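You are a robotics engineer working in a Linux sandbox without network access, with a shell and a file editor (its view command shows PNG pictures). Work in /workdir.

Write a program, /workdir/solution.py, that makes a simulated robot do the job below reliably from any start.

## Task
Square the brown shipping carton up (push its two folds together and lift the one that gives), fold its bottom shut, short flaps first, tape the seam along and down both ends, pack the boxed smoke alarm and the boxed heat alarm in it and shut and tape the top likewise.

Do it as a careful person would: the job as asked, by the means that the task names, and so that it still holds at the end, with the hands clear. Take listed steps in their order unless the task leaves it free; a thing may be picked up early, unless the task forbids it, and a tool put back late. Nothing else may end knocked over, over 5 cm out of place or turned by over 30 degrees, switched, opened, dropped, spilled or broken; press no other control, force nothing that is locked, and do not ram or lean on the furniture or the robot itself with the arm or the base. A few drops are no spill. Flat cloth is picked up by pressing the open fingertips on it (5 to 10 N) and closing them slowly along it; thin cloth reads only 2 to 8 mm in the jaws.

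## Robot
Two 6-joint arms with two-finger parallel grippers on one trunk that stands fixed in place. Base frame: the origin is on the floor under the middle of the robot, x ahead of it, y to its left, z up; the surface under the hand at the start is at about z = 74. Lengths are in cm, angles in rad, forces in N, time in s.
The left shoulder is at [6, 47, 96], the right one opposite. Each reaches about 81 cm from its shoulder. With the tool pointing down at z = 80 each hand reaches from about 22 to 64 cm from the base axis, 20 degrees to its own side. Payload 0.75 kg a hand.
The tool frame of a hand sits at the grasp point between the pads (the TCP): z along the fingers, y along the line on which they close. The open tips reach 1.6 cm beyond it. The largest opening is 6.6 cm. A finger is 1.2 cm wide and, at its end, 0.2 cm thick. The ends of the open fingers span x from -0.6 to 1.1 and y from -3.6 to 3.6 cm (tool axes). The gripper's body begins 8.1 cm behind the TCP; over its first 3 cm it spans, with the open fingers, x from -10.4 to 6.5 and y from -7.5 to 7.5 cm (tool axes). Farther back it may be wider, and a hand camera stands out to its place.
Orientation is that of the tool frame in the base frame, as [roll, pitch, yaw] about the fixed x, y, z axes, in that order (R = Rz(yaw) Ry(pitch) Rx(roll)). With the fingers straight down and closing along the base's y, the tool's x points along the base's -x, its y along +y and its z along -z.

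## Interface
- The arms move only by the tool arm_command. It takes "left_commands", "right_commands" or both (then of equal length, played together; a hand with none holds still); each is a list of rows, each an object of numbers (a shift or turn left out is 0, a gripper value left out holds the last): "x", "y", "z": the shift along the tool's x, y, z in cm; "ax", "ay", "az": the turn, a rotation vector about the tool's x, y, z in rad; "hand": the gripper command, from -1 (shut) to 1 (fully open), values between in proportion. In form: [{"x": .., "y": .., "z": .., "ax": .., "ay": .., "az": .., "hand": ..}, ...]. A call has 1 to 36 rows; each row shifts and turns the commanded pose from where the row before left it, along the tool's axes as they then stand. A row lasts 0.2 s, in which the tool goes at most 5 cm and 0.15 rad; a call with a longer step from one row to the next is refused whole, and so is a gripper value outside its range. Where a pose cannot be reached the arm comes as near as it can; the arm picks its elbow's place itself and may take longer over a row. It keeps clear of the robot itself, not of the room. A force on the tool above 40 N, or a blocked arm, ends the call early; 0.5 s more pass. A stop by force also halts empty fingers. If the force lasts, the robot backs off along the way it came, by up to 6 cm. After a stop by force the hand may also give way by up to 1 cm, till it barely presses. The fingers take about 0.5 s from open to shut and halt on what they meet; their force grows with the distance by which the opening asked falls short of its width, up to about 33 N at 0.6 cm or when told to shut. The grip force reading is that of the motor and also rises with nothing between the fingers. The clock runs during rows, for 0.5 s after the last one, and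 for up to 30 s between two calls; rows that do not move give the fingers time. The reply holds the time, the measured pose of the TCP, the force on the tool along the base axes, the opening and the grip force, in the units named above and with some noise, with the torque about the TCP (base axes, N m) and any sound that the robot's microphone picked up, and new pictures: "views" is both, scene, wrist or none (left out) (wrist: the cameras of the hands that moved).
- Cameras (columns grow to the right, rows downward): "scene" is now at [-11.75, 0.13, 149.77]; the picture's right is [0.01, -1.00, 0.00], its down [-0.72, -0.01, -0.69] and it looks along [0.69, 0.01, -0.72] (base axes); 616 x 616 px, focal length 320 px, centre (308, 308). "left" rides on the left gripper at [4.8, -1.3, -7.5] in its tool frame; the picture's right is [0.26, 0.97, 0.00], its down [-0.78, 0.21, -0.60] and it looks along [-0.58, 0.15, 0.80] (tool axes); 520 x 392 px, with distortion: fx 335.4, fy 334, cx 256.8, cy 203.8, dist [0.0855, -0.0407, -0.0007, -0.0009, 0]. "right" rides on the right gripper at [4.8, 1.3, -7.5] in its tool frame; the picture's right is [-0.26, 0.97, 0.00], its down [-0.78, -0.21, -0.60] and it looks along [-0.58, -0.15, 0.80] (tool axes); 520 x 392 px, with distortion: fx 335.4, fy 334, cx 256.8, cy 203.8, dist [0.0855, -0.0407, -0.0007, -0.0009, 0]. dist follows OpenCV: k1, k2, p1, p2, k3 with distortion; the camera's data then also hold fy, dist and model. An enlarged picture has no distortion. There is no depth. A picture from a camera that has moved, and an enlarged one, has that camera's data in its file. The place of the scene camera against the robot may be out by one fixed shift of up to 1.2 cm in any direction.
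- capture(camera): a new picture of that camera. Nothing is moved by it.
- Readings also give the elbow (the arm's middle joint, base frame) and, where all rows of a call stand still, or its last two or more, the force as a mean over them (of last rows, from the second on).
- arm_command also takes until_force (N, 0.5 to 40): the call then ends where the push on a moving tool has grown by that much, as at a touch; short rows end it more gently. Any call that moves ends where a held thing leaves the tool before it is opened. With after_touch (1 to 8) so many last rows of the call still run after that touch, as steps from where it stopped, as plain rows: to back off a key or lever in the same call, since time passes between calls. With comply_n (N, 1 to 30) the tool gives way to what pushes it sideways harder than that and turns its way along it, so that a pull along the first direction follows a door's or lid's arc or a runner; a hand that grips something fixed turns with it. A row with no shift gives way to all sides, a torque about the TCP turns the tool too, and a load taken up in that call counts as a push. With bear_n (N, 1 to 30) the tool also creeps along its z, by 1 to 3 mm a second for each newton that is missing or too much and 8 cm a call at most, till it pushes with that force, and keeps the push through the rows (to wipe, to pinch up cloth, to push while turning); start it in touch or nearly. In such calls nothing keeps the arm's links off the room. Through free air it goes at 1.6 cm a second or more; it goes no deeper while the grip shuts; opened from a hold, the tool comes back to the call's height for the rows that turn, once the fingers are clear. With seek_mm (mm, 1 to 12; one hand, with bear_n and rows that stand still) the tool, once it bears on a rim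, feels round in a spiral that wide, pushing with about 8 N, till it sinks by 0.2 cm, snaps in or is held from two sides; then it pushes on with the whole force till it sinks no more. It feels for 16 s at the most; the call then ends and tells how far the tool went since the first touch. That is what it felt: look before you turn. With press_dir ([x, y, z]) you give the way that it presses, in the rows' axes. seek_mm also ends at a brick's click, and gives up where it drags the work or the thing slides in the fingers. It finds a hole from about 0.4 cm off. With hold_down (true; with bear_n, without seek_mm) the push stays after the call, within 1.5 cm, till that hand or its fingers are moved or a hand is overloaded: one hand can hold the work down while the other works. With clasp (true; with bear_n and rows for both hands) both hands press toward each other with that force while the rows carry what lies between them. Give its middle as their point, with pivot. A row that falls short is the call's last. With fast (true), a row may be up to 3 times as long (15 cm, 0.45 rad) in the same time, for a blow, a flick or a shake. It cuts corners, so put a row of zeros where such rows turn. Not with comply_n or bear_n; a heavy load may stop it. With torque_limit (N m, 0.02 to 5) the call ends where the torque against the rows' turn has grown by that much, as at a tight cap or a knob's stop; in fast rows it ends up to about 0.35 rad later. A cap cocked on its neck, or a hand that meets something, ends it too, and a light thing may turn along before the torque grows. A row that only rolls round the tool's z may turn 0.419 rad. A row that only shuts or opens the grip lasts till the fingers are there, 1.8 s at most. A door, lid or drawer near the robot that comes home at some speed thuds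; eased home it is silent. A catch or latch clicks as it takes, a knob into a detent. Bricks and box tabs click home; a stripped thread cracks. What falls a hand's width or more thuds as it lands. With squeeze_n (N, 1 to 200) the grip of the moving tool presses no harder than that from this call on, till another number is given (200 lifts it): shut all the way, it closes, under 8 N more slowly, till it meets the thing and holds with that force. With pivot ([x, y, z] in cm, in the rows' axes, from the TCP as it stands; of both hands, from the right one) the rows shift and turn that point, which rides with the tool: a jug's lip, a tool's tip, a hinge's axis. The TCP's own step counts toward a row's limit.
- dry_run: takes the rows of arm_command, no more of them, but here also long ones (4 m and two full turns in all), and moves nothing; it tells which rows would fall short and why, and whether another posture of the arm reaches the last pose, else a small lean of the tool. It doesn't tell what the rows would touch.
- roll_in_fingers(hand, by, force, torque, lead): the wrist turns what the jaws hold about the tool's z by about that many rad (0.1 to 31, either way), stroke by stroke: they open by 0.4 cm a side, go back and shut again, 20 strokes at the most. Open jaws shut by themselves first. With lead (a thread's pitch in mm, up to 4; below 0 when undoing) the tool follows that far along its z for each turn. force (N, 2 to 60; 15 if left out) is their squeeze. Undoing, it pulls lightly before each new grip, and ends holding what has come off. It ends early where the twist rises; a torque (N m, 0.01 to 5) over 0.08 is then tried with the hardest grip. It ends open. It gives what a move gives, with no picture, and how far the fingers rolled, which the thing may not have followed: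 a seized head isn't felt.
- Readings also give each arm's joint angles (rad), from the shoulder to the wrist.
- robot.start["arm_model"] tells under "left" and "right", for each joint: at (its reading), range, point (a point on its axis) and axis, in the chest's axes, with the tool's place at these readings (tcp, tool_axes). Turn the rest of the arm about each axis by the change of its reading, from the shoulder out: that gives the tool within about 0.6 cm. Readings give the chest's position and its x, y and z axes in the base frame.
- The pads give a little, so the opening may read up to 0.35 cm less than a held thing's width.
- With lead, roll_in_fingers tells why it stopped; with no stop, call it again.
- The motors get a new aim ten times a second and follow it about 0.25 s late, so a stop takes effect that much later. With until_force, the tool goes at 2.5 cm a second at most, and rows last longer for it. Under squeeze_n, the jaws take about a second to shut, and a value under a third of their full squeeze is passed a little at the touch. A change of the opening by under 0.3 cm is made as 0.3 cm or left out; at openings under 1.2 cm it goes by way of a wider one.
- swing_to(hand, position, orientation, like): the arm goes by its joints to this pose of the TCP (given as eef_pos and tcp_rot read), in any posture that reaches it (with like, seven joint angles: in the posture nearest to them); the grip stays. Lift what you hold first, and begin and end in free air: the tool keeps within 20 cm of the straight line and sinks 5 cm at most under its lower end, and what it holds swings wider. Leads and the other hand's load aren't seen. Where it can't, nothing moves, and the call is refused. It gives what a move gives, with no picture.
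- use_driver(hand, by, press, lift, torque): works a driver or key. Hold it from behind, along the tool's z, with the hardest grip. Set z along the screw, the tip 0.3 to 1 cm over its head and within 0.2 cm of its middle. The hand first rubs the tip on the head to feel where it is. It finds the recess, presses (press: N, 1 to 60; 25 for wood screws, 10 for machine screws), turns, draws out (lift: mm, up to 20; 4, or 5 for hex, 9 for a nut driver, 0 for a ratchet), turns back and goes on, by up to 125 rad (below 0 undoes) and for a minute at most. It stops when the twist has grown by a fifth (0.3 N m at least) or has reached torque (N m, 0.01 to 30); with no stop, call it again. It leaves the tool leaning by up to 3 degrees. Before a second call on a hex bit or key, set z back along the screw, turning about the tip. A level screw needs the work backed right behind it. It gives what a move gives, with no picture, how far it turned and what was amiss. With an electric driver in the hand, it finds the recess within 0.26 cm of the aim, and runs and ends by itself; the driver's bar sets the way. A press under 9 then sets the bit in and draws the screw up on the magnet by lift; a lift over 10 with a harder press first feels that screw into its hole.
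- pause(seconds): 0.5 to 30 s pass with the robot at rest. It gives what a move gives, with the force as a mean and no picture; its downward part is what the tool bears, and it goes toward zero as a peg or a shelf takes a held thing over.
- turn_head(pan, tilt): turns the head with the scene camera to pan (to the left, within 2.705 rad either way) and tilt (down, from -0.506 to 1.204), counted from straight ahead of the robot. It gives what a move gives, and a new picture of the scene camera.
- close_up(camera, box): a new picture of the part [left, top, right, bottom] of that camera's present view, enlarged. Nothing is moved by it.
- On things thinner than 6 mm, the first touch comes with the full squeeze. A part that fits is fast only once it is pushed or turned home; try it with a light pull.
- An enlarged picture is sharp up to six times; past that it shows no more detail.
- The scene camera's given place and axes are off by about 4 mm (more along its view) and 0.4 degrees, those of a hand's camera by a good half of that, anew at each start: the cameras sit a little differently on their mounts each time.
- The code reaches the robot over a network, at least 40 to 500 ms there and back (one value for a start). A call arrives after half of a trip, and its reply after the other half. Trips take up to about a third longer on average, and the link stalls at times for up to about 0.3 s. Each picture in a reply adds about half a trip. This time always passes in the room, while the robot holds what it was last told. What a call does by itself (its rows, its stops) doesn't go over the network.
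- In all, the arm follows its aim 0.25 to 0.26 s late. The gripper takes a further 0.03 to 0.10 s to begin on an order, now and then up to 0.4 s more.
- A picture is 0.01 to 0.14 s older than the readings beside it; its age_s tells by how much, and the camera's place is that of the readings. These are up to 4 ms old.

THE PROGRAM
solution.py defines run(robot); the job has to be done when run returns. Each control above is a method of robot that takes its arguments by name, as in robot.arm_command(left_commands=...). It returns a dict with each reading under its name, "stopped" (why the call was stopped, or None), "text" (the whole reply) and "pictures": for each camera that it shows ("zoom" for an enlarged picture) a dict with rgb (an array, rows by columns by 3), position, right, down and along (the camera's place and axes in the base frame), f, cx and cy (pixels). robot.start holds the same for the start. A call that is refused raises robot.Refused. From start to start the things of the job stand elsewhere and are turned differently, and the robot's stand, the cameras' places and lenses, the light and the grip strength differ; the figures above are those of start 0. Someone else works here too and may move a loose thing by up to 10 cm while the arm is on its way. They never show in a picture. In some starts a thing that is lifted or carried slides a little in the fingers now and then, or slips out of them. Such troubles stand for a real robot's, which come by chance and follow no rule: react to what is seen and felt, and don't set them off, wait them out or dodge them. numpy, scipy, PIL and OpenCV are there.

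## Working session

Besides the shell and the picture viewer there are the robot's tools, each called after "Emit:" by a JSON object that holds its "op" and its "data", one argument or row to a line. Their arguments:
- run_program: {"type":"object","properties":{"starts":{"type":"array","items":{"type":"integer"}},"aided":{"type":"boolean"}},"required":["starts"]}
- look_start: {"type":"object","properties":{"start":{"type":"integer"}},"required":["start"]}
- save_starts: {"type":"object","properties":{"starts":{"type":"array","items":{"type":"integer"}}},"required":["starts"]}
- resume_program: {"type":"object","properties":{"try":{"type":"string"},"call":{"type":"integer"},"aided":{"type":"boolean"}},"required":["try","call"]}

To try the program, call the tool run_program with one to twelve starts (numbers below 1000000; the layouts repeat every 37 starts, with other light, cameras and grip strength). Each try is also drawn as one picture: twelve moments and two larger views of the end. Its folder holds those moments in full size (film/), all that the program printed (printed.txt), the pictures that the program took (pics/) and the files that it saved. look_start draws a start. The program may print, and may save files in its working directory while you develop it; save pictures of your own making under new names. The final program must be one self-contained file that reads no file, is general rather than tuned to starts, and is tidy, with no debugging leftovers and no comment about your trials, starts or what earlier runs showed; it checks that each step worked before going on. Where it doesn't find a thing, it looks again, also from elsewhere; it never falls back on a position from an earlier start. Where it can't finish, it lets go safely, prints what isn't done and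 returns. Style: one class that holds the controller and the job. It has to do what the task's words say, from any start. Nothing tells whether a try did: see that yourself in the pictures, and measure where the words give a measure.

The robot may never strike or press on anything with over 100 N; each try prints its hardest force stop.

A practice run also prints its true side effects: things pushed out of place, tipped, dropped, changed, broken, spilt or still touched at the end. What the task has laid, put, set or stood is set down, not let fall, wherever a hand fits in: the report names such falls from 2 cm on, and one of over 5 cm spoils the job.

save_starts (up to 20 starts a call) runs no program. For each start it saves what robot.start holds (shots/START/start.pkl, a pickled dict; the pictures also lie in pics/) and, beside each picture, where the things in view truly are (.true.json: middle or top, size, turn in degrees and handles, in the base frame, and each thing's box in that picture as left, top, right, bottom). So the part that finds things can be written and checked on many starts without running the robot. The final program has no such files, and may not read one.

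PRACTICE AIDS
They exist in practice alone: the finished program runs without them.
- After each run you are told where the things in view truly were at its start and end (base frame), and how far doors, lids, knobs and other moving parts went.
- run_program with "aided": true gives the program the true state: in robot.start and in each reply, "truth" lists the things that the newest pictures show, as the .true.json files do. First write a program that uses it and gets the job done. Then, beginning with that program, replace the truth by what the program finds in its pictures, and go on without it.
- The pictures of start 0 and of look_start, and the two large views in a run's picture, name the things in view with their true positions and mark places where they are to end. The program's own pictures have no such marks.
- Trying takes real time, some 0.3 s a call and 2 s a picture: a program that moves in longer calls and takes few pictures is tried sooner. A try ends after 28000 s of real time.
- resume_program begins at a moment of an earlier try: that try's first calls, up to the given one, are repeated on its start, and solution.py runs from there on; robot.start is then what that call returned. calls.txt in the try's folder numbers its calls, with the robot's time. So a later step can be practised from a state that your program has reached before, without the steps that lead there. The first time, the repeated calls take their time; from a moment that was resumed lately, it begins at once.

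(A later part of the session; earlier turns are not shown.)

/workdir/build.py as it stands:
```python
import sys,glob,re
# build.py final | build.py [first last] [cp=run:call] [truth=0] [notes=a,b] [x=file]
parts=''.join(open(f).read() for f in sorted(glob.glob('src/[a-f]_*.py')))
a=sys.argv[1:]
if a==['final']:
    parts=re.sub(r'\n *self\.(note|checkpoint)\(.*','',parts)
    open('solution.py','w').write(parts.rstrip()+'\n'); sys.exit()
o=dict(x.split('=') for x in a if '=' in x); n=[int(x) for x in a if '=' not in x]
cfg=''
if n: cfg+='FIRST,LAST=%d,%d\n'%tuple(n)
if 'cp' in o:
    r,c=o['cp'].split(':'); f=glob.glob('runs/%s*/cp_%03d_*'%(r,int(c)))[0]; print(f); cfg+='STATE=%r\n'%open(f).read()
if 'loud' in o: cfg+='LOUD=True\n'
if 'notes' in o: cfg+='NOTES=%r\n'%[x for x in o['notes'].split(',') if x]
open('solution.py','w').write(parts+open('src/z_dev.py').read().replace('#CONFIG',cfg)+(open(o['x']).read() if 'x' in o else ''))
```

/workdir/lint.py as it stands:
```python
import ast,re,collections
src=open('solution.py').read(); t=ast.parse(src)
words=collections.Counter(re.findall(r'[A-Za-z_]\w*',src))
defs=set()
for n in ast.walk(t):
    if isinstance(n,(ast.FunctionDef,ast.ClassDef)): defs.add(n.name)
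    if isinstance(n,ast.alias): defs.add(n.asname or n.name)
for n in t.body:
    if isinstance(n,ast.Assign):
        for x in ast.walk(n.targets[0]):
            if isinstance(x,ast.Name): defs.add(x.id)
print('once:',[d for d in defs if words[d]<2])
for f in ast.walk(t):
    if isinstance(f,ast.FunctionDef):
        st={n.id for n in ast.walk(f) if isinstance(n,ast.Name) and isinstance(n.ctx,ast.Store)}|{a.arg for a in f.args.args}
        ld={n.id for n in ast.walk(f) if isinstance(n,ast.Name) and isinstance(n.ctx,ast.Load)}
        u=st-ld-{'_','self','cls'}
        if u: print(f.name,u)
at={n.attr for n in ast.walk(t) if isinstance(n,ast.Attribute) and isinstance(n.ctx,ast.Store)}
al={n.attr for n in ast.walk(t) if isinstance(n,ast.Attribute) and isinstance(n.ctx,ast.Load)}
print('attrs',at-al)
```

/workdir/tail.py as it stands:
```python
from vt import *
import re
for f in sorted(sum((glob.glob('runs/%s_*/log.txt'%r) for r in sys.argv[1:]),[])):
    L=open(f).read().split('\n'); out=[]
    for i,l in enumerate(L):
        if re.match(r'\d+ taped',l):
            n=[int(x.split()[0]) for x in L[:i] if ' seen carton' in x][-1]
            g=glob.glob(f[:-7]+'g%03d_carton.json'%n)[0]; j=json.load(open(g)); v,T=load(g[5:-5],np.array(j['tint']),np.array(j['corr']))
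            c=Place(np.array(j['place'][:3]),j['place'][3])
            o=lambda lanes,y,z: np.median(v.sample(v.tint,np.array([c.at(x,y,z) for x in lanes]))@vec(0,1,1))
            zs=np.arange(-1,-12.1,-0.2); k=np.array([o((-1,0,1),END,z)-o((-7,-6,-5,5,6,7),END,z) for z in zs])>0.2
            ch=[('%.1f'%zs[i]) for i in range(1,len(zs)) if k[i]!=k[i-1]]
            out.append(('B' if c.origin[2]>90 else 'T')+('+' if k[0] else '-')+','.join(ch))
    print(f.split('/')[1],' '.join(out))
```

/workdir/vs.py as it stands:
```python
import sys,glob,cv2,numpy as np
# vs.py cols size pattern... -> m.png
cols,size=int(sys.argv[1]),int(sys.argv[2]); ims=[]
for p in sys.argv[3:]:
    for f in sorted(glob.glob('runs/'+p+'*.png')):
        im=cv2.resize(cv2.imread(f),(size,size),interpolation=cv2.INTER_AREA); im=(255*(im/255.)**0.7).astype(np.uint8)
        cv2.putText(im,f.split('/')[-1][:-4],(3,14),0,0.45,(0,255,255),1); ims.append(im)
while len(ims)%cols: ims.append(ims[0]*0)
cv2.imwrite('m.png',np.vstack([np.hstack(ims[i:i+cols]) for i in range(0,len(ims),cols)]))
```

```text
truly, at the end (base frame, cm): brown shipping carton middle [43.6, -8.2, 80.5], turned -43.0 degrees; boxed smoke alarm middle [42.0, -18.2, 79.9], turned 136.0 degrees; brown shipping carton inside top [37.7, -14.6, 74.8], turned -43.0 degrees; boxed heat alarm middle [33.8, -10.1, 79.9], turned -45.0 degrees; brown shipping carton back top flap middle [34.8, -17.8, 86.8], turned to 90.2 degrees (shut 90.0, open 0.0); brown shipping carton right top flap middle [43.5, -20.0, 86.4], turned to 90.0 degrees (shut 90.0, open 0.0); brown shipping carton back wall middle [31.8, -21.0, 80.5], turned to 90.2 degrees (shut 90.0, open 0.0); brown shipping carton front top flap middle [40.7, -11.4, 86.8], turned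 to 90.2 degrees (shut 90.0, open 0.0); brown shipping carton right wall middle [46.6, -22.9, 80.5], turned to 89.8 degrees (shut 90.0, open 0.0); brown shipping carton left top flap middle [32.0, -9.2, 86.4], turned to 90.0 degrees (shut 90.0, open 0.0); red tape gun middle [43.2, -53.7, 76.9], turned 4.0 degrees
truly, parts that move: brown shipping carton left bottom flap turns from 90 (shut) to 0 (open) degrees: 0 at the start, 0 to 105.1 on the way, 89.7 at the end; brown shipping carton front bottom flap turns from 90 (shut) to 0 (open) degrees: 0 at the start, -2.9 to 90.3 on the way, 90 at the end; brown shipping carton left wall turns from 90 (shut) to 0 (open) degrees: 2 at the start, 2 to 135 on the way, 89.8 at the end; brown shipping carton back bottom flap turns from 90 (shut) to 0 (open) degrees: 0 at the start, -5.1 to 90.3 on the way, 90 at the end; brown shipping carton left top flap turns from 90 (shut) to 0 (open) degrees: 0 at the start, 0 to 97.9 on the way, 90 at the end; brown shipping carton back wall turns from 90 (shut) to 0 (open) degrees: 178 at the start, 45 to 178 on the way, 90.2 at the end; brown shipping carton front top flap turns from 90 (shut) to 0 (open) degrees: 0 at the start, -8.6 to 90.3 on the way, 90.2 at the end; brown shipping carton back top flap turns from 90 (shut) to 0 (open) degrees: 0 at the start, -6.8 to 90.3 on the way, 90.2 at the end
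475 end  | (37.7 -14.6 80.5|47) wall - B - - - 90 T 90 90 90 90

start 152: the program ran to its end; ended at 967 s after 494 calls; force stops 0; side effects: none; picture: runs/163_start152/film.png
truly, at the start (base frame, cm): brown shipping carton middle [44.0, -15.5, 74.2], turned -90.0 degrees; boxed smoke alarm middle [33.6, 9.0, 79.2], turned 22.0 degrees; brown shipping carton inside top [38.3, -15.5, 82.8], turned -90.0 degrees; boxed heat alarm middle [51.7, 17.3, 79.2], turned 48.0 degrees; brown shipping carton left bottom flap middle [33.8, -12.0, 74.9], turned to 0.0 degrees (shut 90.0, open 0.0); brown shipping carton front bottom flap middle [33.4, -15.5, 74.2], turned to 0.0 degrees (shut 90.0, open 0.0); brown shipping carton left wall middle [44.0, -12.0, 74.9], turned to 2.0 degrees (shut 90.0, open 0.0); brown shipping carton back bottom flap middle [33.4, -32.5, 75.2], turned to 0.0 degrees (shut 90.0, open 0.0); brown shipping carton back wall middle [44.0, -32.5, 75.2], turned to 178.0 degrees (shut 90.0, open 0.0); brown shipping carton left top flap middle [54.2, -12.0, 74.9], turned to 0.0 degrees (shut 90.0, open 0.0); brown shipping carton front top flap middle [54.6, -15.5, 74.2], turned to 0.0 degrees (shut 90.0, open 0.0); brown shipping carton back top flap middle [54.6, -32.5, 75.2], turned to 0.0 degrees (shut 90.0, open 0.0)
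truly, at the end (base frame, cm): brown shipping carton middle [44.5, -7.1, 80.5], turned -39.0 degrees; boxed smoke alarm middle [43.4, -17.3, 79.9], turned -35.0 degrees; brown shipping carton inside top [39.0, -13.8, 74.8], turned -39.0 degrees; boxed heat alarm middle [34.3, -9.6, 79.9], turned 146.0 degrees; brown shipping carton back top flap middle [36.4, -17.4, 86.8], turned to 89.9 degrees (shut 90.0, open 0.0); brown shipping carton right top flap middle [45.1, -19.0, 86.4], turned to 89.8 degrees (shut 90.0, open 0.0); brown shipping carton back wall middle [33.7, -20.7, 80.5], turned to 90.9 degrees (shut 90.0, open 0.0); brown shipping carton left top flap middle [33.0, -8.9, 86.4], turned to 89.8 degrees (shut 90.0, open 0.0); brown shipping carton front top flap middle [41.7, -10.5, 86.8], turned to 90.0 degrees (shut 90.0, open 0.0); brown shipping carton right wall middle [48.5, -21.7, 80.5], turned to 89.1 degrees (shut 90.0, open 0.0)
truly, parts that move: brown shipping carton left bottom flap turns from 90 (shut) to 0 (open) degrees: 0 at the start, -0.2 to 101.3 on the way, 89.7 at the end; brown shipping carton front bottom flap turns from 90 (shut) to 0 (open) degrees: 0 at the start, -3.6 to 90.3 on the way, 90 at the end; brown shipping carton left wall turns from 90 (shut) to 0 (open) degrees: 2 at the start, 2 to 135 on the way, 89.1 at the end; brown shipping carton back bottom flap turns from 90 (shut) to 0 (open) degrees: 0 at the start, -1.8 to 90.3 on the way, 90 at the end; brown shipping carton back wall turns from 90 (shut) to 0 (open) degrees: 178 at the start, 45 to 178 on the way, 90.9 at the end; brown shipping carton left top flap turns from 90 (shut) to 0 (open) degrees: 0 at the start, 0 to 97.9 on the way, 89.8 at the end;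 brown shipping carton front top flap turns from 90 (shut) to 0 (open) degrees: 0 at the start, -5.7 to 90.1 on the way, 90 at the end; brown shipping carton back top flap turns from 90 (shut) to 0 (open) degrees: 0 at the start, -7.5 to 90.3 on the way, 89.9 at the end
494 end  | (39.1 -13.9 80.5|51) wall - B - - - 90 T 90 90 90 90

start 153: the program ran to its end; ended at 886 s after 484 calls; force stops 0; side effects: none; picture: runs/163_start153/film.png
truly, at the start (base frame, cm): boxed smoke alarm middle [30.8, 4.6, 79.2], turned 70.0 degrees; brown shipping carton inside top [29.3, -26.7, 82.8], turned -62.0 degrees; boxed heat alarm middle [48.6, 4.5, 79.2], turned 162.0 degrees; brown shipping carton left top flap middle [41.7, -16.1, 74.9], turned to 0.0 degrees (shut 90.0, open 0.0); brown shipping carton left wall middle [32.7, -20.9, 74.9], turned to 2.0 degrees (shut 90.0, open 0.0); brown shipping carton front top flap middle [43.7, -19.0, 74.2], turned to 0.0 degrees (shut 90.0, open 0.0); brown shipping carton left bottom flap middle [23.6, -25.7, 74.9], turned to 0.0 degrees (shut 90.0, open 0.0); brown shipping carton front bottom flap middle [25.0, -29.0, 74.2], turned to 0.0 degrees (shut 90.0, open 0.0); brown shipping carton back wall middle [42.3, -39.0, 75.2], turned to 178.0 degrees (shut 90.0, open 0.0); brown shipping carton back bottom flap middle [32.9, -44.0, 75.2], turned to 0.0 degrees (shut 90.0, open 0.0); brown shipping carton back top flap middle [51.7, -34.0, 75.2], turned to -0.0 degrees (shut 90.0, open 0.0)
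truly, at the end (base frame, cm): brown shipping carton middle [43.9, -8.3, 80.5], turned -43.0 degrees; boxed smoke alarm middle [41.9, -18.1, 79.9], turned -44.0 degrees; boxed heat alarm middle [33.5, -10.3, 79.9], turned -44.0 degrees; brown shipping carton back top flap middle [35.0, -17.8, 86.8], turned to 90.0 degrees (shut 90.0, open 0.0); brown shipping carton right top flap middle [43.7, -20.0, 86.4], turned to 89.7 degrees (shut 90.0, open 0.0); brown shipping carton back wall middle [32.1, -21.0, 80.5], turned to 90.3 degrees (shut 90.0, open 0.0); brown shipping carton right wall middle [46.8, -23.0, 80.5], turned to 89.7 degrees (shut 90.0, open 0.0); brown shipping carton front top flap middle [41.0, -11.4, 86.8], turned to 90.0 degrees (shut 90.0, open 0.0); brown shipping carton left top flap middle [32.3, -9.2, 86.4], turned to 89.7 degrees (shut 90.0, open 0.0)
truly, parts that move: brown shipping carton left top flap turns from 90 (shut) to 0 (open) degrees: 0 at the start, 0 to 97.9 on the way, 89.7 at the end; brown shipping carton left wall turns from 90 (shut) to 0 (open) degrees: 2 at the start, 2 to 135 on the way, 89.7 at the end; brown shipping carton front top flap turns from 90 (shut) to 0 (open) degrees: 0 at the start, -9 to 90.1 on the way, 90 at the end; brown shipping carton left bottom flap turns from 90 (shut) to 0 (open) degrees: 0 at the start, 0 to 100.4 on the way, 89.7 at the end; brown shipping carton front bottom flap turns from 90 (shut) to 0 (open) degrees: 0 at the start, -2.2 to 90.3 on the way, 90 at the end; brown shipping carton back wall turns from 90 (shut) to 0 (open) degrees: 178 at the start, 45 to 178 on the way, 90.3 at the end; brown shipping carton back bottom flap turns from 90 (shut) to 0 (open) degrees: 0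 at the start, -4.1 to 90.3 on the way, 90 at the end; brown shipping carton back top flap turns from 90 (shut) to 0 (open) degrees: -0 at the start, -6.8 to 90.3 on the way, 90 at the end
484 end  | (38.0 -14.7 80.5|47) wall - B - - - 90 T 90 90 90 90

start 154: the program ran to its end; ended at 849 s after 472 calls; force stops 0; side effects: none; picture: runs/163_start154/film.png
truly, at the start (base frame, cm): brown shipping carton middle [36.6, -9.8, 74.2], turned -82.0 degrees; boxed smoke alarm middle [34.6, 13.0, 79.2], turned -4.0 degrees; brown shipping carton inside top [30.9, -10.6, 82.8], turned -82.0 degrees; boxed heat alarm middle [49.8, 16.8, 79.2], turned -153.0 degrees; brown shipping carton left bottom flap middle [25.9, -7.8, 74.9], turned to 0.0 degrees (shut 90.0, open 0.0); brown shipping carton front bottom flap middle [26.0, -11.3, 74.2], turned to 0.0 degrees (shut 90.0, open 0.0); brown shipping carton left wall middle [36.1, -6.3, 74.9], turned to 2.0 degrees (shut 90.0, open 0.0); brown shipping carton left top flap middle [46.2, -4.9, 74.9], turned to 0.0 degrees (shut 90.0, open 0.0); brown shipping carton back bottom flap middle [28.5, -28.2, 75.2], turned to 0.0 degrees (shut 90.0, open 0.0); brown shipping carton back wall middle [39.0, -26.6, 75.2], turned to 178.0 degrees (shut 90.0, open 0.0); brown shipping carton front top flap middle [47.1, -8.3, 74.2], turned to 0.0 degrees (shut 90.0, open 0.0); brown shipping carton back top flap middle [49.5, -25.1, 75.2], turned to 0.0 degrees (shut 90.0, open 0.0)
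truly, at the end (base frame, cm): brown shipping carton middle [43.1, -7.6, 80.5], turned -39.0 degrees; boxed smoke alarm middle [41.7, -17.5, 79.9], turned 143.0 degrees; boxed heat alarm middle [32.9, -10.1, 79.9], turned -38.0 degrees; brown shipping carton back top flap middle [34.9, -17.8, 86.8], turned to 89.9 degrees (shut 90.0, open 0.0); brown shipping carton right top flap middle [43.8, -19.3, 86.4], turned to 89.7 degrees (shut 90.0, open 0.0); brown shipping carton back wall middle [32.2, -21.2, 80.5], turned to 90.2 degrees (shut 90.0, open 0.0); brown shipping carton front top flap middle [40.4, -11.0, 86.8], turned to 90.0 degrees (shut 90.0, open 0.0); brown shipping carton left top flap middle [31.5, -9.5, 86.4], turned to 89.7 degrees (shut 90.0, open 0.0); brown shipping carton right wall middle [47.1, -22.0, 80.5], turned to 89.8 degrees (shut 90.0, open 0.0); red tape gun middle [43.5, -54.0, 76.9], turned 5.0 degrees
truly, parts that move: brown shipping carton left bottom flap turns from 90 (shut) to 0 (open) degrees: 0 at the start, 0 to 100.8 on the way, 89.7 at the end; brown shipping carton front bottom flap turns from 90 (shut) to 0 (open) degrees: 0 at the start, -5.4 to 90.3 on the way, 90 at the end; brown shipping carton left wall turns from 90 (shut) to 0 (open) degrees: 2 at the start, 2 to 135 on the way, 89.8 at the end; brown shipping carton left top flap turns from 90 (shut) to 0 (open) degrees: 0 at the start, 0 to 95.7 on the way, 89.7 at the end; brown shipping carton back bottom flap turns from 90 (shut) to 0 (open) degrees: 0 at the start, -5.2 to 90.1 on the way, 90 at the end; brown shipping carton back wall turns from 90 (shut) to 0 (open) degrees: 178 at the start, 45 to 178 on the way, 90.2 at the end; brown shipping carton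 front top flap turns from 90 (shut) to 0 (open) degrees: 0 at the start, -7.1 to 90 on the way, 90 at the end; brown shipping carton back top flap turns from 90 (shut) to 0 (open) degrees: 0 at the start, -8.8 to 90.3 on the way, 89.9 at the end
472 end  | (37.7 -14.4 80.5|51) wall - B - - - 90 T 90 90 90 90

start 155: the program ran to its end; ended at 1046 s after 457 calls; force stops 0; side effects: none; picture: runs/163_start155/film.png
truly, at the start (base frame, cm): boxed smoke alarm middle [32.0, 12.8, 79.2], turned -106.0 degrees; brown shipping carton inside top [40.7, -9.5, 82.8], turned -88.0 degrees; boxed heat alarm middle [59.5, 14.0, 79.2], turned -62.0 degrees; brown shipping carton left bottom flap middle [36.0, -6.2, 74.9], turned to 0.0 degrees (shut 90.0, open 0.0); brown shipping carton front bottom flap middle [35.8, -9.7, 74.2], turned to 0.0 degrees (shut 90.0, open 0.0); brown shipping carton back bottom flap middle [36.5, -26.7, 75.2], turned to 0.0 degrees (shut 90.0, open 0.0); brown shipping carton left wall middle [46.3, -5.8, 74.9], turned to 2.0 degrees (shut 90.0, open 0.0); brown shipping carton back wall middle [47.1, -26.3, 75.2], turned to 178.0 degrees (shut 90.0, open 0.0)
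truly, at the end (base frame, cm): brown shipping carton middle [43.4, -7.6, 80.5], turned -42.0 degrees; brown shipping carton back top flap middle [34.7, -17.3, 86.8], turned to 90.0 degrees (shut 90.0, open 0.0); brown shipping carton right top flap middle [43.4, -19.4, 86.4], turned to 89.8 degrees (shut 90.0, open 0.0); brown shipping carton back wall middle [31.8, -20.5, 80.5], turned to 90.2 degrees (shut 90.0, open 0.0); brown shipping carton right wall middle [46.6, -22.3, 80.5], turned to 89.8 degrees (shut 90.0, open 0.0); brown shipping carton front top flap middle [40.5, -10.8, 86.8], turned to 90.1 degrees (shut 90.0, open 0.0); brown shipping carton left top flap middle [31.8, -8.8, 86.4], turned to 89.8 degrees (shut 90.0, open 0.0); red tape gun middle [48.4, -48.7, 76.9], turned 6.0 degrees
truly, parts that move: brown shipping carton left bottom flap turns from 90 (shut) to 0 (open) degrees: 0 at the start, 0 to 102.4 on the way, 89.7 at the end; brown shipping carton front bottom flap turns from 90 (shut) to 0 (open) degrees: 0 at the start, -5.5 to 90.3 on the way, 90 at the end; brown shipping carton back bottom flap turns from 90 (shut) to 0 (open) degrees: 0 at the start, -4.2 to 90.3 on the way, 90 at the end; brown shipping carton left wall turns from 90 (shut) to 0 (open) degrees: 2 at the start, 2 to 135 on the way, 89.8 at the end; brown shipping carton back wall turns from 90 (shut) to 0 (open) degrees: 178 at the start, 45 to 178 on the way, 90.2 at the end; brown shipping carton back top flap turns from 90 (shut) to 0 (open) degrees: 0 at the start, -8 to 90.3 on the way, 90 at the end; brown shipping carton right bottom flap turns from 90 (shut) to 0 (open) degrees: -0 at the start, -0 to 93.1 on the way, 89.7 at the end; brown shipping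 carton left top flap turns from 90 (shut) to 0 (open) degrees: 0 at the start, 0 to 97.9 on the way, 89.8 at the end
457 end  | (37.6 -14.1 80.5|48) wall - B - - - 90 T 90 90 90 90

start 156: the program ran to its end; ended at 1015 s after 547 calls; force stops 0; side effects: none; picture: runs/163_start156/film.png
truly, at the start (base frame, cm): brown shipping carton middle [43.1, -10.9, 74.2], turned -87.0 degrees; boxed smoke alarm middle [37.8, 15.8, 79.2], turned 49.0 degrees; brown shipping carton inside top [37.4, -11.1, 82.8], turned -87.0 degrees; boxed heat alarm middle [59.3, 13.3, 79.2], turned 152.0 degrees; brown shipping carton front bottom flap middle [32.5, -11.4, 74.2], turned to 0.0 degrees (shut 90.0, open 0.0); brown shipping carton left bottom flap middle [32.7, -7.9, 74.9], turned to 0.0 degrees (shut 90.0, open 0.0); brown shipping carton back bottom flap middle [33.4, -28.4, 75.2], turned to 0.0 degrees (shut 90.0, open 0.0); brown shipping carton left wall middle [42.9, -7.4, 74.9], turned to 2.0 degrees (shut 90.0, open 0.0); brown shipping carton back wall middle [44.0, -27.8, 75.2], turned to 178.0 degrees (shut 90.0, open 0.0); brown shipping carton left top flap middle [53.2, -6.8, 74.9], turned to 0.0 degrees (shut 90.0, open 0.0); brown shipping carton front top flap middle [53.7, -10.3, 74.2], turned to 0.0 degrees (shut 90.0, open 0.0); brown shipping carton back top flap middle [54.6, -27.3, 75.2], turned to 0.0 degrees (shut 90.0, open 0.0); carton leaflet middle [71.0, -19.4, 87.3], turned -94.0 degrees
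truly, at the end (base frame, cm): brown shipping carton middle [43.6, -8.0, 80.5], turned -41.0 degrees; brown shipping carton back top flap middle [35.2, -18.0, 86.8], turned to 89.9 degrees (shut 90.0, open 0.0); brown shipping carton right top flap middle [43.9, -19.7, 86.4], turned to 89.7 degrees (shut 90.0, open 0.0); brown shipping carton back wall middle [32.3, -21.2, 80.5], turned to 90.2 degrees (shut 90.0, open 0.0); brown shipping carton front top flap middle [40.8, -11.3, 86.8], turned to 89.9 degrees (shut 90.0, open 0.0); brown shipping carton right wall middle [47.2, -22.6, 80.5], turned to 89.8 degrees (shut 90.0, open 0.0); red tape gun middle [43.2, -53.1, 76.9], turned 5.0 degrees; brown shipping carton left top flap middle [32.0, -9.5, 86.4], turned to 89.7 degrees (shut 90.0, open 0.0)
truly, parts that move: brown shipping carton front bottom flap turns from 90 (shut) to 0 (open) degrees: 0 at the start, -4.9 to 90.3 on the way, 90 at the end; brown shipping carton left bottom flap turns from 90 (shut) to 0 (open) degrees: 0 at the start, 0 to 101.9 on the way, 89.7 at the end; brown shipping carton back bottom flap turns from 90 (shut) to 0 (open) degrees: 0 at the start, -3.3 to 90.3 on the way, 90 at the end; brown shipping carton left wall turns from 90 (shut) to 0 (open) degrees: 2 at the start, 2 to 135 on the way, 89.8 at the end; brown shipping carton back wall turns from 90 (shut) to 0 (open) degrees: 178 at the start, 45 to 178 on the way, 90.2 at the end; brown shipping carton left top flap turns from 90 (shut) to 0 (open) degrees: 0 at the start, 0 to 97.9 on the way, 89.7 at the end; brown shipping carton front top flap turns from 90 (shut) to 0 (open) degrees: 0 at the start, -7.3 to 90.2 on the way, 89.9 at the end; brown shipping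 carton back top flap turns from 90 (shut) to 0 (open) degrees: 0 at the start, -9 to 90.3 on the way, 89.9 at the end
480 retry tape the tape has a gap or ends short  | (37.9 -14.5 80.5|49) wall - B - - - 90 T 90 90 90 90
547 end  | (38.0 -14.6 80.5|49) wall - B - - - 90 T 90 90 90 90

start 157: the program ran to its end; ended at 866 s after 485 calls; force stops 0; side effects: none; picture: runs/163_start157/film.png
truly, at the start (base frame, cm): brown shipping carton middle [46.1, -9.7, 74.2], turned -98.0 degrees; boxed smoke alarm middle [32.3, 16.8, 79.2], turned -132.0 degrees; brown shipping carton inside top [40.4, -8.9, 82.8], turned -98.0 degrees; boxed heat alarm middle [53.5, 13.1, 79.2], turned -31.0 degrees; brown shipping carton left bottom flap middle [36.4, -4.8, 74.9], turned to 0.0 degrees (shut 90.0, open 0.0); brown shipping carton back bottom flap middle [33.2, -25.0, 75.2], turned to 0.0 degrees (shut 90.0, open 0.0); brown shipping carton front bottom flap middle [35.5, -8.2, 74.2], turned to 0.0 degrees (shut 90.0, open 0.0); brown shipping carton left wall middle [46.6, -6.2, 74.9], turned to 2.0 degrees (shut 90.0, open 0.0); brown shipping carton back wall middle [43.7, -26.5, 75.2], turned to 178.0 degrees (shut 90.0, open 0.0); brown shipping carton left top flap middle [56.7, -7.7, 74.9], turned to 0.0 degrees (shut 90.0, open 0.0); brown shipping carton back top flap middle [54.2, -28.0, 75.2], turned to 0.0 degrees (shut 90.0, open 0.0); brown shipping carton front top flap middle [56.6, -11.2, 74.2], turned to 0.0 degrees (shut 90.0, open 0.0)
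truly, at the end (base frame, cm): brown shipping carton middle [43.0, -7.4, 80.5], turned -39.0 degrees; boxed smoke alarm middle [41.5, -17.4, 79.9], turned 139.0 degrees; boxed heat alarm middle [32.9, -10.4, 79.9], turned -39.0 degrees; brown shipping carton back top flap middle [34.8, -17.6, 86.9], turned to 88.8 degrees (shut 90.0, open 0.0); brown shipping carton right top flap middle [43.6, -19.2, 86.4], turned to 89.8 degrees (shut 90.0, open 0.0); brown shipping carton back wall middle [32.1, -20.9, 80.5], turned to 90.6 degrees (shut 90.0, open 0.0); brown shipping carton left top flap middle [31.5, -9.1, 86.4], turned to 89.8 degrees (shut 90.0, open 0.0); brown shipping carton front top flap middle [40.2, -10.7, 86.8], turned to 90.1 degrees (shut 90.0, open 0.0); brown shipping carton right wall middle [46.9, -21.9, 80.5], turned to 89.4 degrees (shut 90.0, open 0.0); red tape gun middle [48.4, -48.4, 76.9], turned 4.0 degrees
truly, parts that move: brown shipping carton left bottom flap turns from 90 (shut) to 0 (open) degrees: 0 at the start, 0 to 100.6 on the way, 89.7 at the end; brown shipping carton back bottom flap turns from 90 (shut) to 0 (open) degrees: 0 at the start, -4 to 90.3 on the way, 90 at the end; brown shipping carton front bottom flap turns from 90 (shut) to 0 (open) degrees: 0 at the start, -3 to 90.2 on the way, 90 at the end; brown shipping carton left wall turns from 90 (shut) to 0 (open) degrees: 2 at the start, 2 to 132.7 on the way, 89.4 at the end; brown shipping carton back wall turns from 90 (shut) to 0 (open) degrees: 178 at the start, 47.3 to 178 on the way, 90.6 at the end; brown shipping carton left top flap turns from 90 (shut) to 0 (open) degrees: 0 at the start, 0 to 97.8 on the way, 89.8 at the end; brown shipping carton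 back top flap turns from 90 (shut) to 0 (open) degrees: 0 at the start, -5.5 to 90.3 on the way, 88.8 at the end; brown shipping carton front top flap turns from 90 (shut) to 0 (open) degrees: 0 at the start, -8.9 to 90.3 on the way, 90.1 at the end
485 end  | (37.5 -14.1 80.5|51) wall - B - - - - T 90 90 90 89

start 158: the program ran to its end; ended at 829 s after 484 calls; force stops 0; side effects: none; picture: runs/163_start158/film.png
truly, at the start (base frame, cm): boxed smoke alarm middle [45.8, 6.5, 79.2], turned -18.0 degrees; brown shipping carton inside top [35.1, -12.5, 82.8], turned -91.0 degrees; boxed heat alarm middle [57.1, 18.6, 79.2], turned 166.0 degrees; brown shipping carton back wall middle [40.5, -29.6, 75.2], turned to 178.0 degrees (shut 90.0, open 0.0); brown shipping carton back bottom flap middle [29.8, -29.4, 75.2], turned to 0.0 degrees (shut 90.0, open 0.0); brown shipping carton front bottom flap middle [30.2, -12.4, 74.2], turned to 0.0 degrees (shut 90.0, open 0.0); brown shipping carton left wall middle [40.9, -9.1, 74.9], turned to 2.0 degrees (shut 90.0, open 0.0); brown shipping carton left bottom flap middle [30.6, -8.9, 74.9], turned to 0.0 degrees (shut 90.0, open 0.0); brown shipping carton back top flap middle [51.1, -29.8, 75.2], turned to 0.0 degrees (shut 90.0, open 0.0); brown shipping carton front top flap middle [51.4, -12.8, 74.2], turned to 0.0 degrees (shut 90.0, open 0.0); brown shipping carton left top flap middle [51.1, -9.3, 74.9], turned to 0.0 degrees (shut 90.0, open 0.0); red tape gun middle [47.4, -53.8, 76.9], turned 5.0 degrees
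truly, at the end (base frame, cm): brown shipping carton middle [43.9, -7.9, 80.5], turned -41.0 degrees; brown shipping carton back top flap middle [35.4, -17.8, 86.8], turned to 89.9 degrees (shut 90.0, open 0.0); brown shipping carton right top flap middle [44.1, -19.7, 86.4], turned to 89.8 degrees (shut 90.0, open 0.0); brown shipping carton back wall middle [32.5, -21.1, 80.5], turned to 90.5 degrees (shut 90.0, open 0.0); brown shipping carton front top flap middle [41.0, -11.2, 86.8], turned to 90.1 degrees (shut 90.0, open 0.0); brown shipping carton right wall middle [47.4, -22.5, 80.5], turned to 89.5 degrees (shut 90.0, open 0.0); brown shipping carton left top flap middle [32.3, -9.3, 86.4], turned to 89.8 degrees (shut 90.0, open 0.0); red tape gun middle [48.1, -53.9, 76.9], turned 4.0 degrees
truly, parts that move: brown shipping carton back wall turns from 90 (shut) to 0 (open) degrees: 178 at the start, 45 to 178 on the way, 90.5 at the end; brown shipping carton back bottom flap turns from 90 (shut) to 0 (open) degrees: 0 at the start, -4.7 to 90.3 on the way, 90 at the end; brown shipping carton front bottom flap turns from 90 (shut) to 0 (open) degrees: 0 at the start, -4.2 to 90.3 on the way, 90 at the end; brown shipping carton left wall turns from 90 (shut) to 0 (open) degrees: 2 at the start, 2 to 135 on the way, 89.5 at the end; brown shipping carton left bottom flap turns from 90 (shut) to 0 (open) degrees: 0 at the start, 0 to 101.8 on the way, 89.7 at the end; brown shipping carton back top flap turns from 90 (shut) to 0 (open) degrees: 0 at the start, -6.7 to 90.3 on the way, 89.9 at the end; brown shipping carton front top flap turns from 90 (shut) to 0 (open) degrees: 0 at the start, -8 to 90.1 on the way, 90.1 at the end; brown shipping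 carton left top flap turns from 90 (shut) to 0 (open) degrees: 0 at the start, 0 to 97.8 on the way, 89.8 at the end
484 end  | (38.2 -14.5 80.5|49) wall - B - - - 90 T 90 90 90 90

start 159: the program ran to its end; ended at 898 s after 473 calls; force stops 0; side effects: none; picture: runs/163_start159/film.png
truly, at the start (base frame, cm): boxed smoke alarm middle [34.7, 11.5, 79.2], turned 169.0 degrees; brown shipping carton inside top [30.7, -11.9, 82.8], turned -80.0 degrees; boxed heat alarm middle [53.6, 9.1, 79.2], turned 33.0 degrees; brown shipping carton left wall middle [35.7, -7.5, 74.9], turned to 2.0 degrees (shut 90.0, open 0.0); brown shipping carton left bottom flap middle [25.6, -9.2, 74.9], turned to 0.0 degrees (shut 90.0, open 0.0); brown shipping carton front bottom flap middle [25.9, -12.7, 74.2], turned to 0.0 degrees (shut 90.0, open 0.0); brown shipping carton back wall middle [39.2, -27.7, 75.2], turned to 178.0 degrees (shut 90.0, open 0.0); brown shipping carton back bottom flap middle [28.7, -29.5, 75.2], turned to 0.0 degrees (shut 90.0, open 0.0); brown shipping carton left top flap middle [45.8, -5.7, 74.9], turned to 0.0 degrees (shut 90.0, open 0.0); brown shipping carton front top flap middle [46.8, -9.1, 74.2], turned to 0.0 degrees (shut 90.0, open 0.0); brown shipping carton back top flap middle [49.7, -25.9, 75.2], turned to 0.0 degrees (shut 90.0, open 0.0)
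truly, at the end (base frame, cm): brown shipping carton middle [43.4, -7.5, 80.5], turned -39.0 degrees; brown shipping carton back top flap middle [35.2, -17.7, 86.9], turned to 89.1 degrees (shut 90.0, open 0.0); brown shipping carton right top flap middle [44.0, -19.2, 86.4], turned to 89.7 degrees (shut 90.0, open 0.0); brown shipping carton back wall middle [32.5, -21.0, 80.5], turned to 90.3 degrees (shut 90.0, open 0.0); brown shipping carton front top flap middle [40.7, -10.9, 86.9], turned to 89.0 degrees (shut 90.0, open 0.0); brown shipping carton left top flap middle [31.8, -9.3, 86.4], turned to 89.7 degrees (shut 90.0, open 0.0); brown shipping carton right wall middle [47.4, -22.0, 80.5], turned to 89.7 degrees (shut 90.0, open 0.0); red tape gun middle [48.2, -53.8, 76.9], turned 5.0 degrees
truly, parts that move: brown shipping carton left wall turns from 90 (shut) to 0 (open) degrees: 2 at the start, 2 to 134.8 on the way, 89.7 at the end; brown shipping carton left bottom flap turns from 90 (shut) to 0 (open) degrees: 0 at the start, 0 to 93.8 on the way, 89.7 at the end; brown shipping carton front bottom flap turns from 90 (shut) to 0 (open) degrees: 0 at the start, -7 to 90.3 on the way, 90 at the end; brown shipping carton back wall turns from 90 (shut) to 0 (open) degrees: 178 at the start, 45.2 to 178 on the way, 90.3 at the end; brown shipping carton back bottom flap turns from 90 (shut) to 0 (open) degrees: 0 at the start, -4.7 to 90 on the way, 90 at the end; brown shipping carton left top flap turns from 90 (shut) to 0 (open) degrees: 0 at the start, 0 to 97.1 on the way, 89.7 at the end; brown shipping carton front top flap turns from 90 (shut) to 0 (open) degrees: 0 at the start, -9.2 to 89 on the way, 89 at the end; brown shipping carton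 back top flap turns from 90 (shut) to 0 (open) degrees: 0 at the start, -8.6 to 90.3 on the way, 89.1 at the end
473 end  | (38.0 -14.2 80.5|51) wall - B - - - 90 T 90 - 89 89
```

```bash
cd /workdir; python3 tail.py 163 | cut -c1-150; grep -n "roll \|taped\|far edge" runs/163_start156/log.txt | sed -n '24,52p' | cut -c1-90; python3 vs.py 2 500 163_start156/g480 163_start156/g547
```

```text
163_start148 B+-6.0 T+-5.2,-6.2
163_start149 B+-6.0 T+-5.2,-6.0,-12.0
163_start150 B+-6.2 T+-5.8,-6.6
163_start151 B+-6.0 T+-5.2,-6.2
163_start152 B+-6.2 T+-6.0,-6.8
163_start153 B+-6.2 T+-6.0,-7.0
163_start154 B+-5.8 T+-6.0,-7.0
163_start155 B+-5.8 T+-4.6,-5.4,-11.6
163_start156 B+-6.2 T+-1.8,-6.8 T+-5.8,-6.8
163_start157 B+-6.4 T+-5.4,-6.4
163_start158 B+-6.0 T+-5.6,-6.4
163_start159 B+-6.2 T+-6.0,-6.8
234:437 roll [-12.6   0.8  -5. ] [0.51 1.06 0.6 ]  
235:438 roll [-12.6   1.2  -5. ] [0.82 4.51 0.77]  
236:439 roll [-9.4  1.6 -5. ] [ 0.08  0.   -0.1 ] rip 
237:440 roll [-2.2  1.5 -5. ] [ 0.19 -0.55  0.02] rip, rip 
239:445 roll [ 9.8  1.5 35. ] [0.69 0.23 0.24] rip, rip, rip, rip 
240:446 roll [11.7  1.7 50. ] [ 0.68  0.61 -0.1 ]  
241:447 roll [12.5  1.7 56. ] [ 0.47  0.96 -1.31]  
242:447 far edge  
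243:448 roll [12.7 -1.6 65. ] [1.15 0.33 0.53] rip 
244:449 roll [13.  -4.5 65. ] [ 1.23 -0.03  0.92]  
245:450 roll [13.  -5.3 65. ] [ 1.21 -0.04  0.86]  
246:451 roll [13.  -6.1 65. ] [ 1.17 -0.    0.86]  
247:452 roll [13.  -6.9 56. ] [ 1.23 -0.08  0.65]  
248:453 roll [13.  -6.9 48. ] [ 1.25 -0.03  0.52]  
249:454 roll [13.  -6.9 44. ] [1.28 0.07 0.65]  
250:455 roll [13.  -6.9 40. ] [1.38 0.34 0.98] snap 
251:456 roll [16.  6. 30.] [ 0.91 -0.5   0.43]  
261:479 taped 0.01  
273:505 roll [-13.4  -4.7  -5. ] [0.45 0.6  0.27] rip 
274:506 roll [-12.8  -1.5  -5. ] [ 0.05  0.35 -0.11] rip 
275:507 roll [-12.4   0.   -5. ] [-0.02  0.02 -0.19] rip 
276:508 roll [-12.4   0.4  -5. ] [0.42 0.76 0.71] rip 
277:509 roll [-12.4   0.8  -5. ] [0.65 1.73 0.99]  
278:510 roll [-12.4   1.2  -5. ] [0.7  4.41 0.76]  
279:511 roll [-9.2  1.6 -5. ] [ 0.19 -0.06 -0.04] rip 
280:512 roll [-2.   1.5 -5. ] [ 0.05 -0.58  0.02] rip, rip 
282:517 roll [10.   1.5 35. ] [ 0.66 -0.01  0.26] rip, rip, rip, rip, rip 
283:518 roll [11.8  1.8 50. ] [ 0.78 -0.02  0.12]  
284:519 roll [12.6  1.8 56. ] [ 0.36  0.9  -1.27]  
```

View /workdir/m.png

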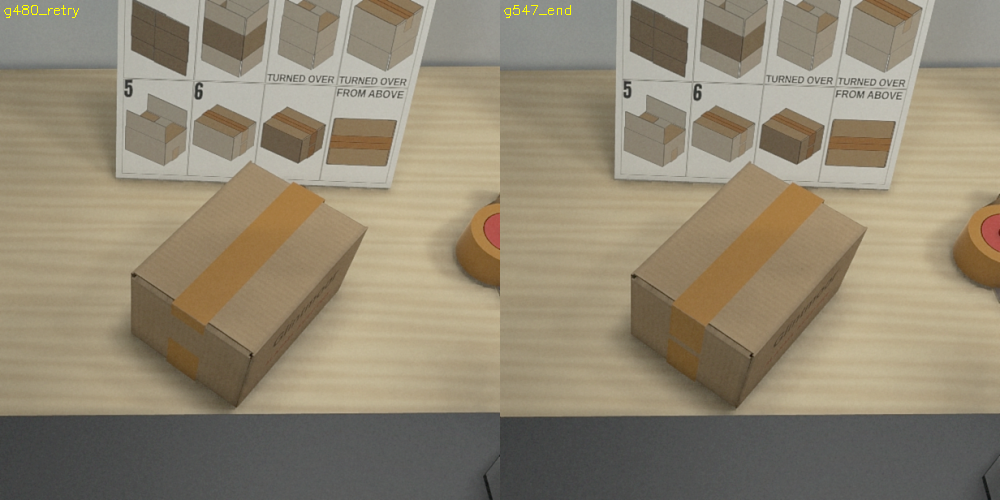

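```bash
cd /workdir && python3 build.py final && python3 lint.py; wc -l solution.py; awk 'length>120' solution.py | wc -l; cp solution.py final_164.py; sed -n 1,60p solution.py
```

```text
once: []
flipped_gun_shape {'eye'}
tube_shape {'eye'}
carton_shape {'eye'}
attrs set()
1745 solution.py
0
"""Erects a flat shipping carton, tapes its bottom, packs two boxed alarms and tapes its top.

Lengths are in cm, forces in N and angles in degrees, except for joint angles (rad).
A carton's frame has y along the seam, z up, and its origin in the middle of the
opening that faces up, level with the hinges of the short flaps.
"""
import re
from contextlib import suppress
from functools import cache, partial
from itertools import cycle, product, takewhile
from typing import NamedTuple, Optional

import cv2
import numpy as np
from numpy.lib.stride_tricks import sliding_window_view
from scipy.optimize import least_squares, minimize
from scipy.spatial.transform import Rotation

SIDE = {"left": 1, "right": -1}
OTHER = {"left": "right", "right": "left"}
UP = np.array([0.0, 0.0, 1.0])
DOWN = np.diag([-1.0, 1.0, -1.0])  # fingers down, closing along y


class Trouble(Exception):
    """A step of the job did not work."""


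def vec(*values):
    return np.array(values, float)


def unit(v):
    return v / np.linalg.norm(v)


def turn(rotvec):
    return Rotation.from_rotvec(rotvec).as_matrix()


def rotvec(rot):
    return Rotation.from_matrix(rot).as_rotvec()


def rx(angle):
    return turn([np.radians(angle), 0, 0])


def ry(angle):
    return turn([0, np.radians(angle), 0])


def rz(angle):
    return turn([0, 0, np.radians(angle)])


def sin(angle):
    return np.sin(np.radians(angle))
```

Emit:
{"op": "run_program", "data": {
  "starts": [160,161,162,163,164,165,166,167,168,169,170,171]
}}

```text
start 160: the program ran to its end; ended at 839 s after 476 calls; force stops 0; side effects: none; picture: runs/164_start160/film.png
truly, at the start (base frame, cm): brown shipping carton middle [38.1, -1.3, 74.2], turned -72.0 degrees; boxed smoke alarm middle [32.3, 28.4, 79.2], turned 97.0 degrees; brown shipping carton inside top [32.7, -3.1, 82.8], turned -72.0 degrees; boxed heat alarm middle [46.7, 20.5, 79.2], turned 4.0 degrees; brown shipping carton left bottom flap middle [27.3, -1.2, 74.9], turned to 0.0 degrees (shut 90.0, open 0.0); brown shipping carton front bottom flap middle [28.0, -4.6, 74.2], turned to 0.0 degrees (shut 90.0, open 0.0); brown shipping carton left wall middle [37.0, 2.0, 74.9], turned to 2.0 degrees (shut 90.0, open 0.0); brown shipping carton back bottom flap middle [33.2, -20.8, 75.2], turned to 0.0 degrees (shut 90.0, open 0.0); brown shipping carton back wall middle [43.4, -17.5, 75.2], turned to 178.0 degrees (shut 90.0, open 0.0); brown shipping carton left top flap middle [46.7, 5.2, 74.9], turned to 0.0 degrees (shut 90.0, open 0.0); brown shipping carton front top flap middle [48.2, 2.0, 74.2], turned to 0.0 degrees (shut 90.0, open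 0.0); brown shipping carton back top flap middle [53.5, -14.2, 75.2], turned to 0.0 degrees (shut 90.0, open 0.0)
truly, at the end (base frame, cm): brown shipping carton middle [43.7, -8.1, 80.5], turned -43.0 degrees; boxed smoke alarm middle [41.9, -18.0, 79.9], turned -44.0 degrees; boxed heat alarm middle [33.5, -10.4, 79.9], turned 136.0 degrees; brown shipping carton back top flap middle [34.9, -17.7, 86.9], turned to 88.9 degrees (shut 90.0, open 0.0); brown shipping carton right top flap middle [43.6, -19.9, 86.4], turned to 89.8 degrees (shut 90.0, open 0.0); brown shipping carton back wall middle [31.9, -20.9, 80.5], turned to 90.3 degrees (shut 90.0, open 0.0); brown shipping carton right wall middle [46.7, -22.8, 80.5], turned to 89.7 degrees (shut 90.0, open 0.0); brown shipping carton front top flap middle [40.8, -11.3, 86.8], turned to 90.1 degrees (shut 90.0, open 0.0); brown shipping carton left top flap middle [32.1, -9.1, 86.4], turned to 89.8 degrees (shut 90.0, open 0.0); red tape gun middle [48.3, -43.2, 76.9], turned 9.0 degrees
truly, parts that move: brown shipping carton left bottom flap turns from 90 (shut) to 0 (open) degrees: 0 at the start, 0 to 102.4 on the way, 89.7 at the end; brown shipping carton front bottom flap turns from 90 (shut) to 0 (open) degrees: 0 at the start, -2 to 90.3 on the way, 90 at the end; brown shipping carton left wall turns from 90 (shut) to 0 (open) degrees: 2 at the start, 2 to 135 on the way, 89.7 at the end; brown shipping carton back bottom flap turns from 90 (shut) to 0 (open) degrees: 0 at the start, -4.8 to 90.3 on the way, 90 at the end; brown shipping carton back wall turns from 90 (shut) to 0 (open) degrees: 178 at the start, 45 to 178 on the way, 90.3 at the end; brown shipping carton left top flap turns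 from 90 (shut) to 0 (open) degrees: 0 at the start, 0 to 97.8 on the way, 89.8 at the end; brown shipping carton front top flap turns from 90 (shut) to 0 (open) degrees: 0 at the start, -8.5 to 90.3 on the way, 90.1 at the end; brown shipping carton back top flap turns from 90 (shut) to 0 (open) degrees: 0 at the start, -5 to 90.1 on the way, 88.9 at the end

start 161: the program ran to its end; ended at 915 s after 451 calls; force stops 0; side effects: none; picture: runs/164_start161/film.png
truly, at the start (base frame, cm): brown shipping carton middle [40.8, -7.0, 74.2], turned -70.0 degrees; boxed smoke alarm middle [39.9, 18.9, 79.2], turned -73.0 degrees; brown shipping carton inside top [35.4, -8.9, 82.8], turned -70.0 degrees; boxed heat alarm middle [56.2, 23.4, 79.2], turned 139.0 degrees; brown shipping carton left bottom flap middle [29.9, -7.1, 74.9], turned to 0.0 degrees (shut 90.0, open 0.0); brown shipping carton front bottom flap middle [30.7, -10.6, 74.2], turned to 0.0 degrees (shut 90.0, open 0.0); brown shipping carton left wall middle [39.6, -3.7, 74.9], turned to 2.0 degrees (shut 90.0, open 0.0); brown shipping carton back bottom flap middle [36.4, -26.6, 75.2], turned to 0.0 degrees (shut 90.0, open 0.0); brown shipping carton back wall middle [46.5, -23.0, 75.2], turned to 178.0 degrees (shut 90.0, open 0.0); brown shipping carton left top flap middle [49.2, -0.3, 74.9], turned to 0.0 degrees (shut 90.0, open 0.0); brown shipping carton front top flap middle [50.8, -3.5, 74.2], turned to 0.0 degrees (shut 90.0, open 0.0); brown shipping carton back top flap middle [56.5, -19.5, 75.2], turned to 0.0 degrees (shut 90.0, open 0.0)
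truly, at the end (base frame, cm): brown shipping carton middle [43.6, -8.2, 80.5], turned -43.0 degrees; brown shipping carton back top flap middle [34.7, -17.7, 86.8], turned to 90.1 degrees (shut 90.0, open 0.0); brown shipping carton right top flap middle [43.4, -19.9, 86.4], turned to 90.0 degrees (shut 90.0, open 0.0); brown shipping carton back wall middle [31.7, -20.9, 80.5], turned to 90.3 degrees (shut 90.0, open 0.0); red tape gun middle [43.1, -43.0, 76.9], turned 13.0 degrees; brown shipping carton right wall middle [46.5, -22.9, 80.5], turned to 89.7 degrees (shut 90.0, open 0.0); brown shipping carton front top flap middle [40.6, -11.3, 86.8], turned to 90.3 degrees (shut 90.0, open 0.0); brown shipping carton left top flap middle [31.9, -9.1, 86.4], turned to 90.0 degrees (shut 90.0, open 0.0)
truly, parts that move: brown shipping carton left bottom flap turns from 90 (shut) to 0 (open) degrees: 0 at the start, 0 to 102.4 on the way, 89.7 at the end; brown shipping carton front bottom flap turns from 90 (shut) to 0 (open) degrees: 0 at the start, -1.6 to 90.3 on the way, 90 at the end; brown shipping carton left wall turns from 90 (shut) to 0 (open) degrees: 2 at the start, 2 to 135 on the way, 89.7 at the end; brown shipping carton back bottom flap turns from 90 (shut) to 0 (open) degrees: 0 at the start, -2.5 to 90.3 on the way, 90 at the end; brown shipping carton back wall turns from 90 (shut) to 0 (open) degrees: 178 at the start, 45 to 178 on the way, 90.3 at the end; brown shipping carton left top flap turns from 90 (shut) to 0 (open) degrees: 0 at the start, 0 to 97.9 on the way, 90 at the end; brown shipping carton front top flap turns from 90 (shut) to 0 (open) degrees: 0 at the start, -6.5 to 90.3 on the way, 90.3 at the end; brown shipping carton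 back top flap turns from 90 (shut) to 0 (open) degrees: 0 at the start, -6.3 to 90.3 on the way, 90.1 at the end

start 162: the program ran to its end; ended at 986 s after 516 calls; force stops 0; side effects: none; picture: runs/164_start162/film.png
truly, at the start (base frame, cm): boxed smoke alarm middle [47.3, -0.1, 79.2], turned 152.0 degrees; brown shipping carton inside top [41.7, -20.9, 82.8], turned -114.0 degrees; boxed heat alarm middle [54.2, 11.0, 79.2], turned 1.0 degrees; brown shipping carton left bottom flap middle [39.0, -15.9, 74.9], turned to 0.0 degrees (shut 90.0, open 0.0); brown shipping carton front bottom flap middle [37.2, -18.9, 74.2], turned to 0.0 degrees (shut 90.0, open 0.0); brown shipping carton back bottom flap middle [30.3, -34.4, 75.2], turned to 0.0 degrees (shut 90.0, open 0.0); brown shipping carton left wall middle [48.4, -20.1, 74.9], turned to 2.0 degrees (shut 90.0, open 0.0); brown shipping carton back wall middle [39.9, -38.8, 75.2], turned to 178.0 degrees (shut 90.0, open 0.0)
truly, at the end (base frame, cm): brown shipping carton middle [43.5, -7.1, 80.5], turned -38.0 degrees; boxed smoke alarm middle [42.1, -17.1, 79.9], turned 142.0 degrees; brown shipping carton inside top [38.2, -13.9, 74.8], turned -38.0 degrees; boxed heat alarm middle [33.4, -10.3, 79.9], turned -37.0 degrees; brown shipping carton back top flap middle [35.5, -17.4, 86.8], turned to 89.9 degrees (shut 90.0, open 0.0); brown shipping carton right top flap middle [44.4, -18.8, 86.4], turned to 89.7 degrees (shut 90.0, open 0.0); brown shipping carton back wall middle [32.8, -20.8, 80.5], turned to 90.2 degrees (shut 90.0, open 0.0); brown shipping carton left top flap middle [32.0, -9.1, 86.4], turned to 89.7 degrees (shut 90.0, open 0.0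); brown shipping carton front top flap middle [40.9, -10.5, 86.8], turned to 90.0 degrees (shut 90.0, open 0.0); brown shipping carton right wall middle [47.7, -21.5, 80.5], turned to 89.8 degrees (shut 90.0, open 0.0)
truly, parts that move: brown shipping carton left bottom flap turns from 90 (shut) to 0 (open) degrees: 0 at the start, 0 to 99.1 on the way, 89.7 at the end; brown shipping carton front bottom flap turns from 90 (shut) to 0 (open) degrees: 0 at the start, -3.9 to 90.3 on the way, 90 at the end; brown shipping carton back bottom flap turns from 90 (shut) to 0 (open) degrees: 0 at the start, -3.8 to 90.2 on the way, 90 at the end; brown shipping carton left wall turns from 90 (shut) to 0 (open) degrees: 2 at the start, 2 to 133.5 on the way, 89.8 at the end; brown shipping carton back wall turns from 90 (shut) to 0 (open) degrees: 178 at the start, 46.5 to 178 on the way, 90.2 at the end; brown shipping carton back top flap turns from 90 (shut) to 0 (open) degrees: 0 at the start, -8.3 to 90.3 on the way, 89.9 at the end; brown shipping carton front top flap turns from 90 (shut) to 0 (open) degrees: 0 at the start, -8.5 to 90 on the way, 90 at the end; brown shipping carton left top flap turns from 90 (shut) to 0 (open) degrees: 0 at the start, 0 to 97.8 on the way, 89.7 at the end

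start 163: the program ran to its end; ended at 881 s after 477 calls; force stops 0; side effects: none; picture: runs/164_start163/film.png
truly, at the start (base frame, cm): boxed smoke alarm middle [35.0, 18.5, 79.2], turned -89.0 degrees; brown shipping carton inside top [36.5, -13.0, 82.8], turned -95.0 degrees; boxed heat alarm middle [52.0, 17.8, 79.2], turned -13.0 degrees; brown shipping carton left bottom flap middle [32.3, -9.1, 74.9], turned to 0.0 degrees (shut 90.0, open 0.0); brown shipping carton front bottom flap middle [31.6, -12.5, 74.2], turned to 0.0 degrees (shut 90.0, open 0.0); brown shipping carton left wall middle [42.5, -10.1, 74.9], turned to 2.0 degrees (shut 90.0, open 0.0); brown shipping carton back bottom flap middle [30.0, -29.5, 75.2], turned to 0.0 degrees (shut 90.0, open 0.0); brown shipping carton back wall middle [40.6, -30.5, 75.2], turned to 178.0 degrees (shut 90.0, open 0.0); brown shipping carton left top flap middle [52.7, -11.0, 74.9], turned to 0.0 degrees (shut 90.0, open 0.0); brown shipping carton front top flap middle [52.8, -14.6, 74.2], turned to 0.0 degrees (shut 90.0, open 0.0); brown shipping carton back top flap middle [51.2, -31.5, 75.2], turned to 0.0 degrees (shut 90.0, open 0.0)
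truly, at the end (base frame, cm): brown shipping carton middle [43.5, -8.1, 80.5], turned -42.0 degrees; brown shipping carton back top flap middle [34.8, -17.9, 86.8], turned to 90.2 degrees (shut 90.0, open 0.0); brown shipping carton right top flap middle [43.6, -19.8, 86.4], turned to 90.0 degrees (shut 90.0, open 0.0); brown shipping carton back wall middle [31.9, -21.1, 80.5], turned to 90.2 degrees (shut 90.0, open 0.0); brown shipping carton front top flap middle [40.6, -11.3, 86.8], turned to 90.3 degrees (shut 90.0, open 0.0); brown shipping carton right wall middle [46.8, -22.7, 80.5], turned to 89.8 degrees (shut 90.0, open 0.0); brown shipping carton left top flap middle [31.8, -9.4, 86.4], turned to 90.0 degrees (shut 90.0, open 0.0); red tape gun middle [43.8, -54.2, 76.9], turned 3.0 degrees
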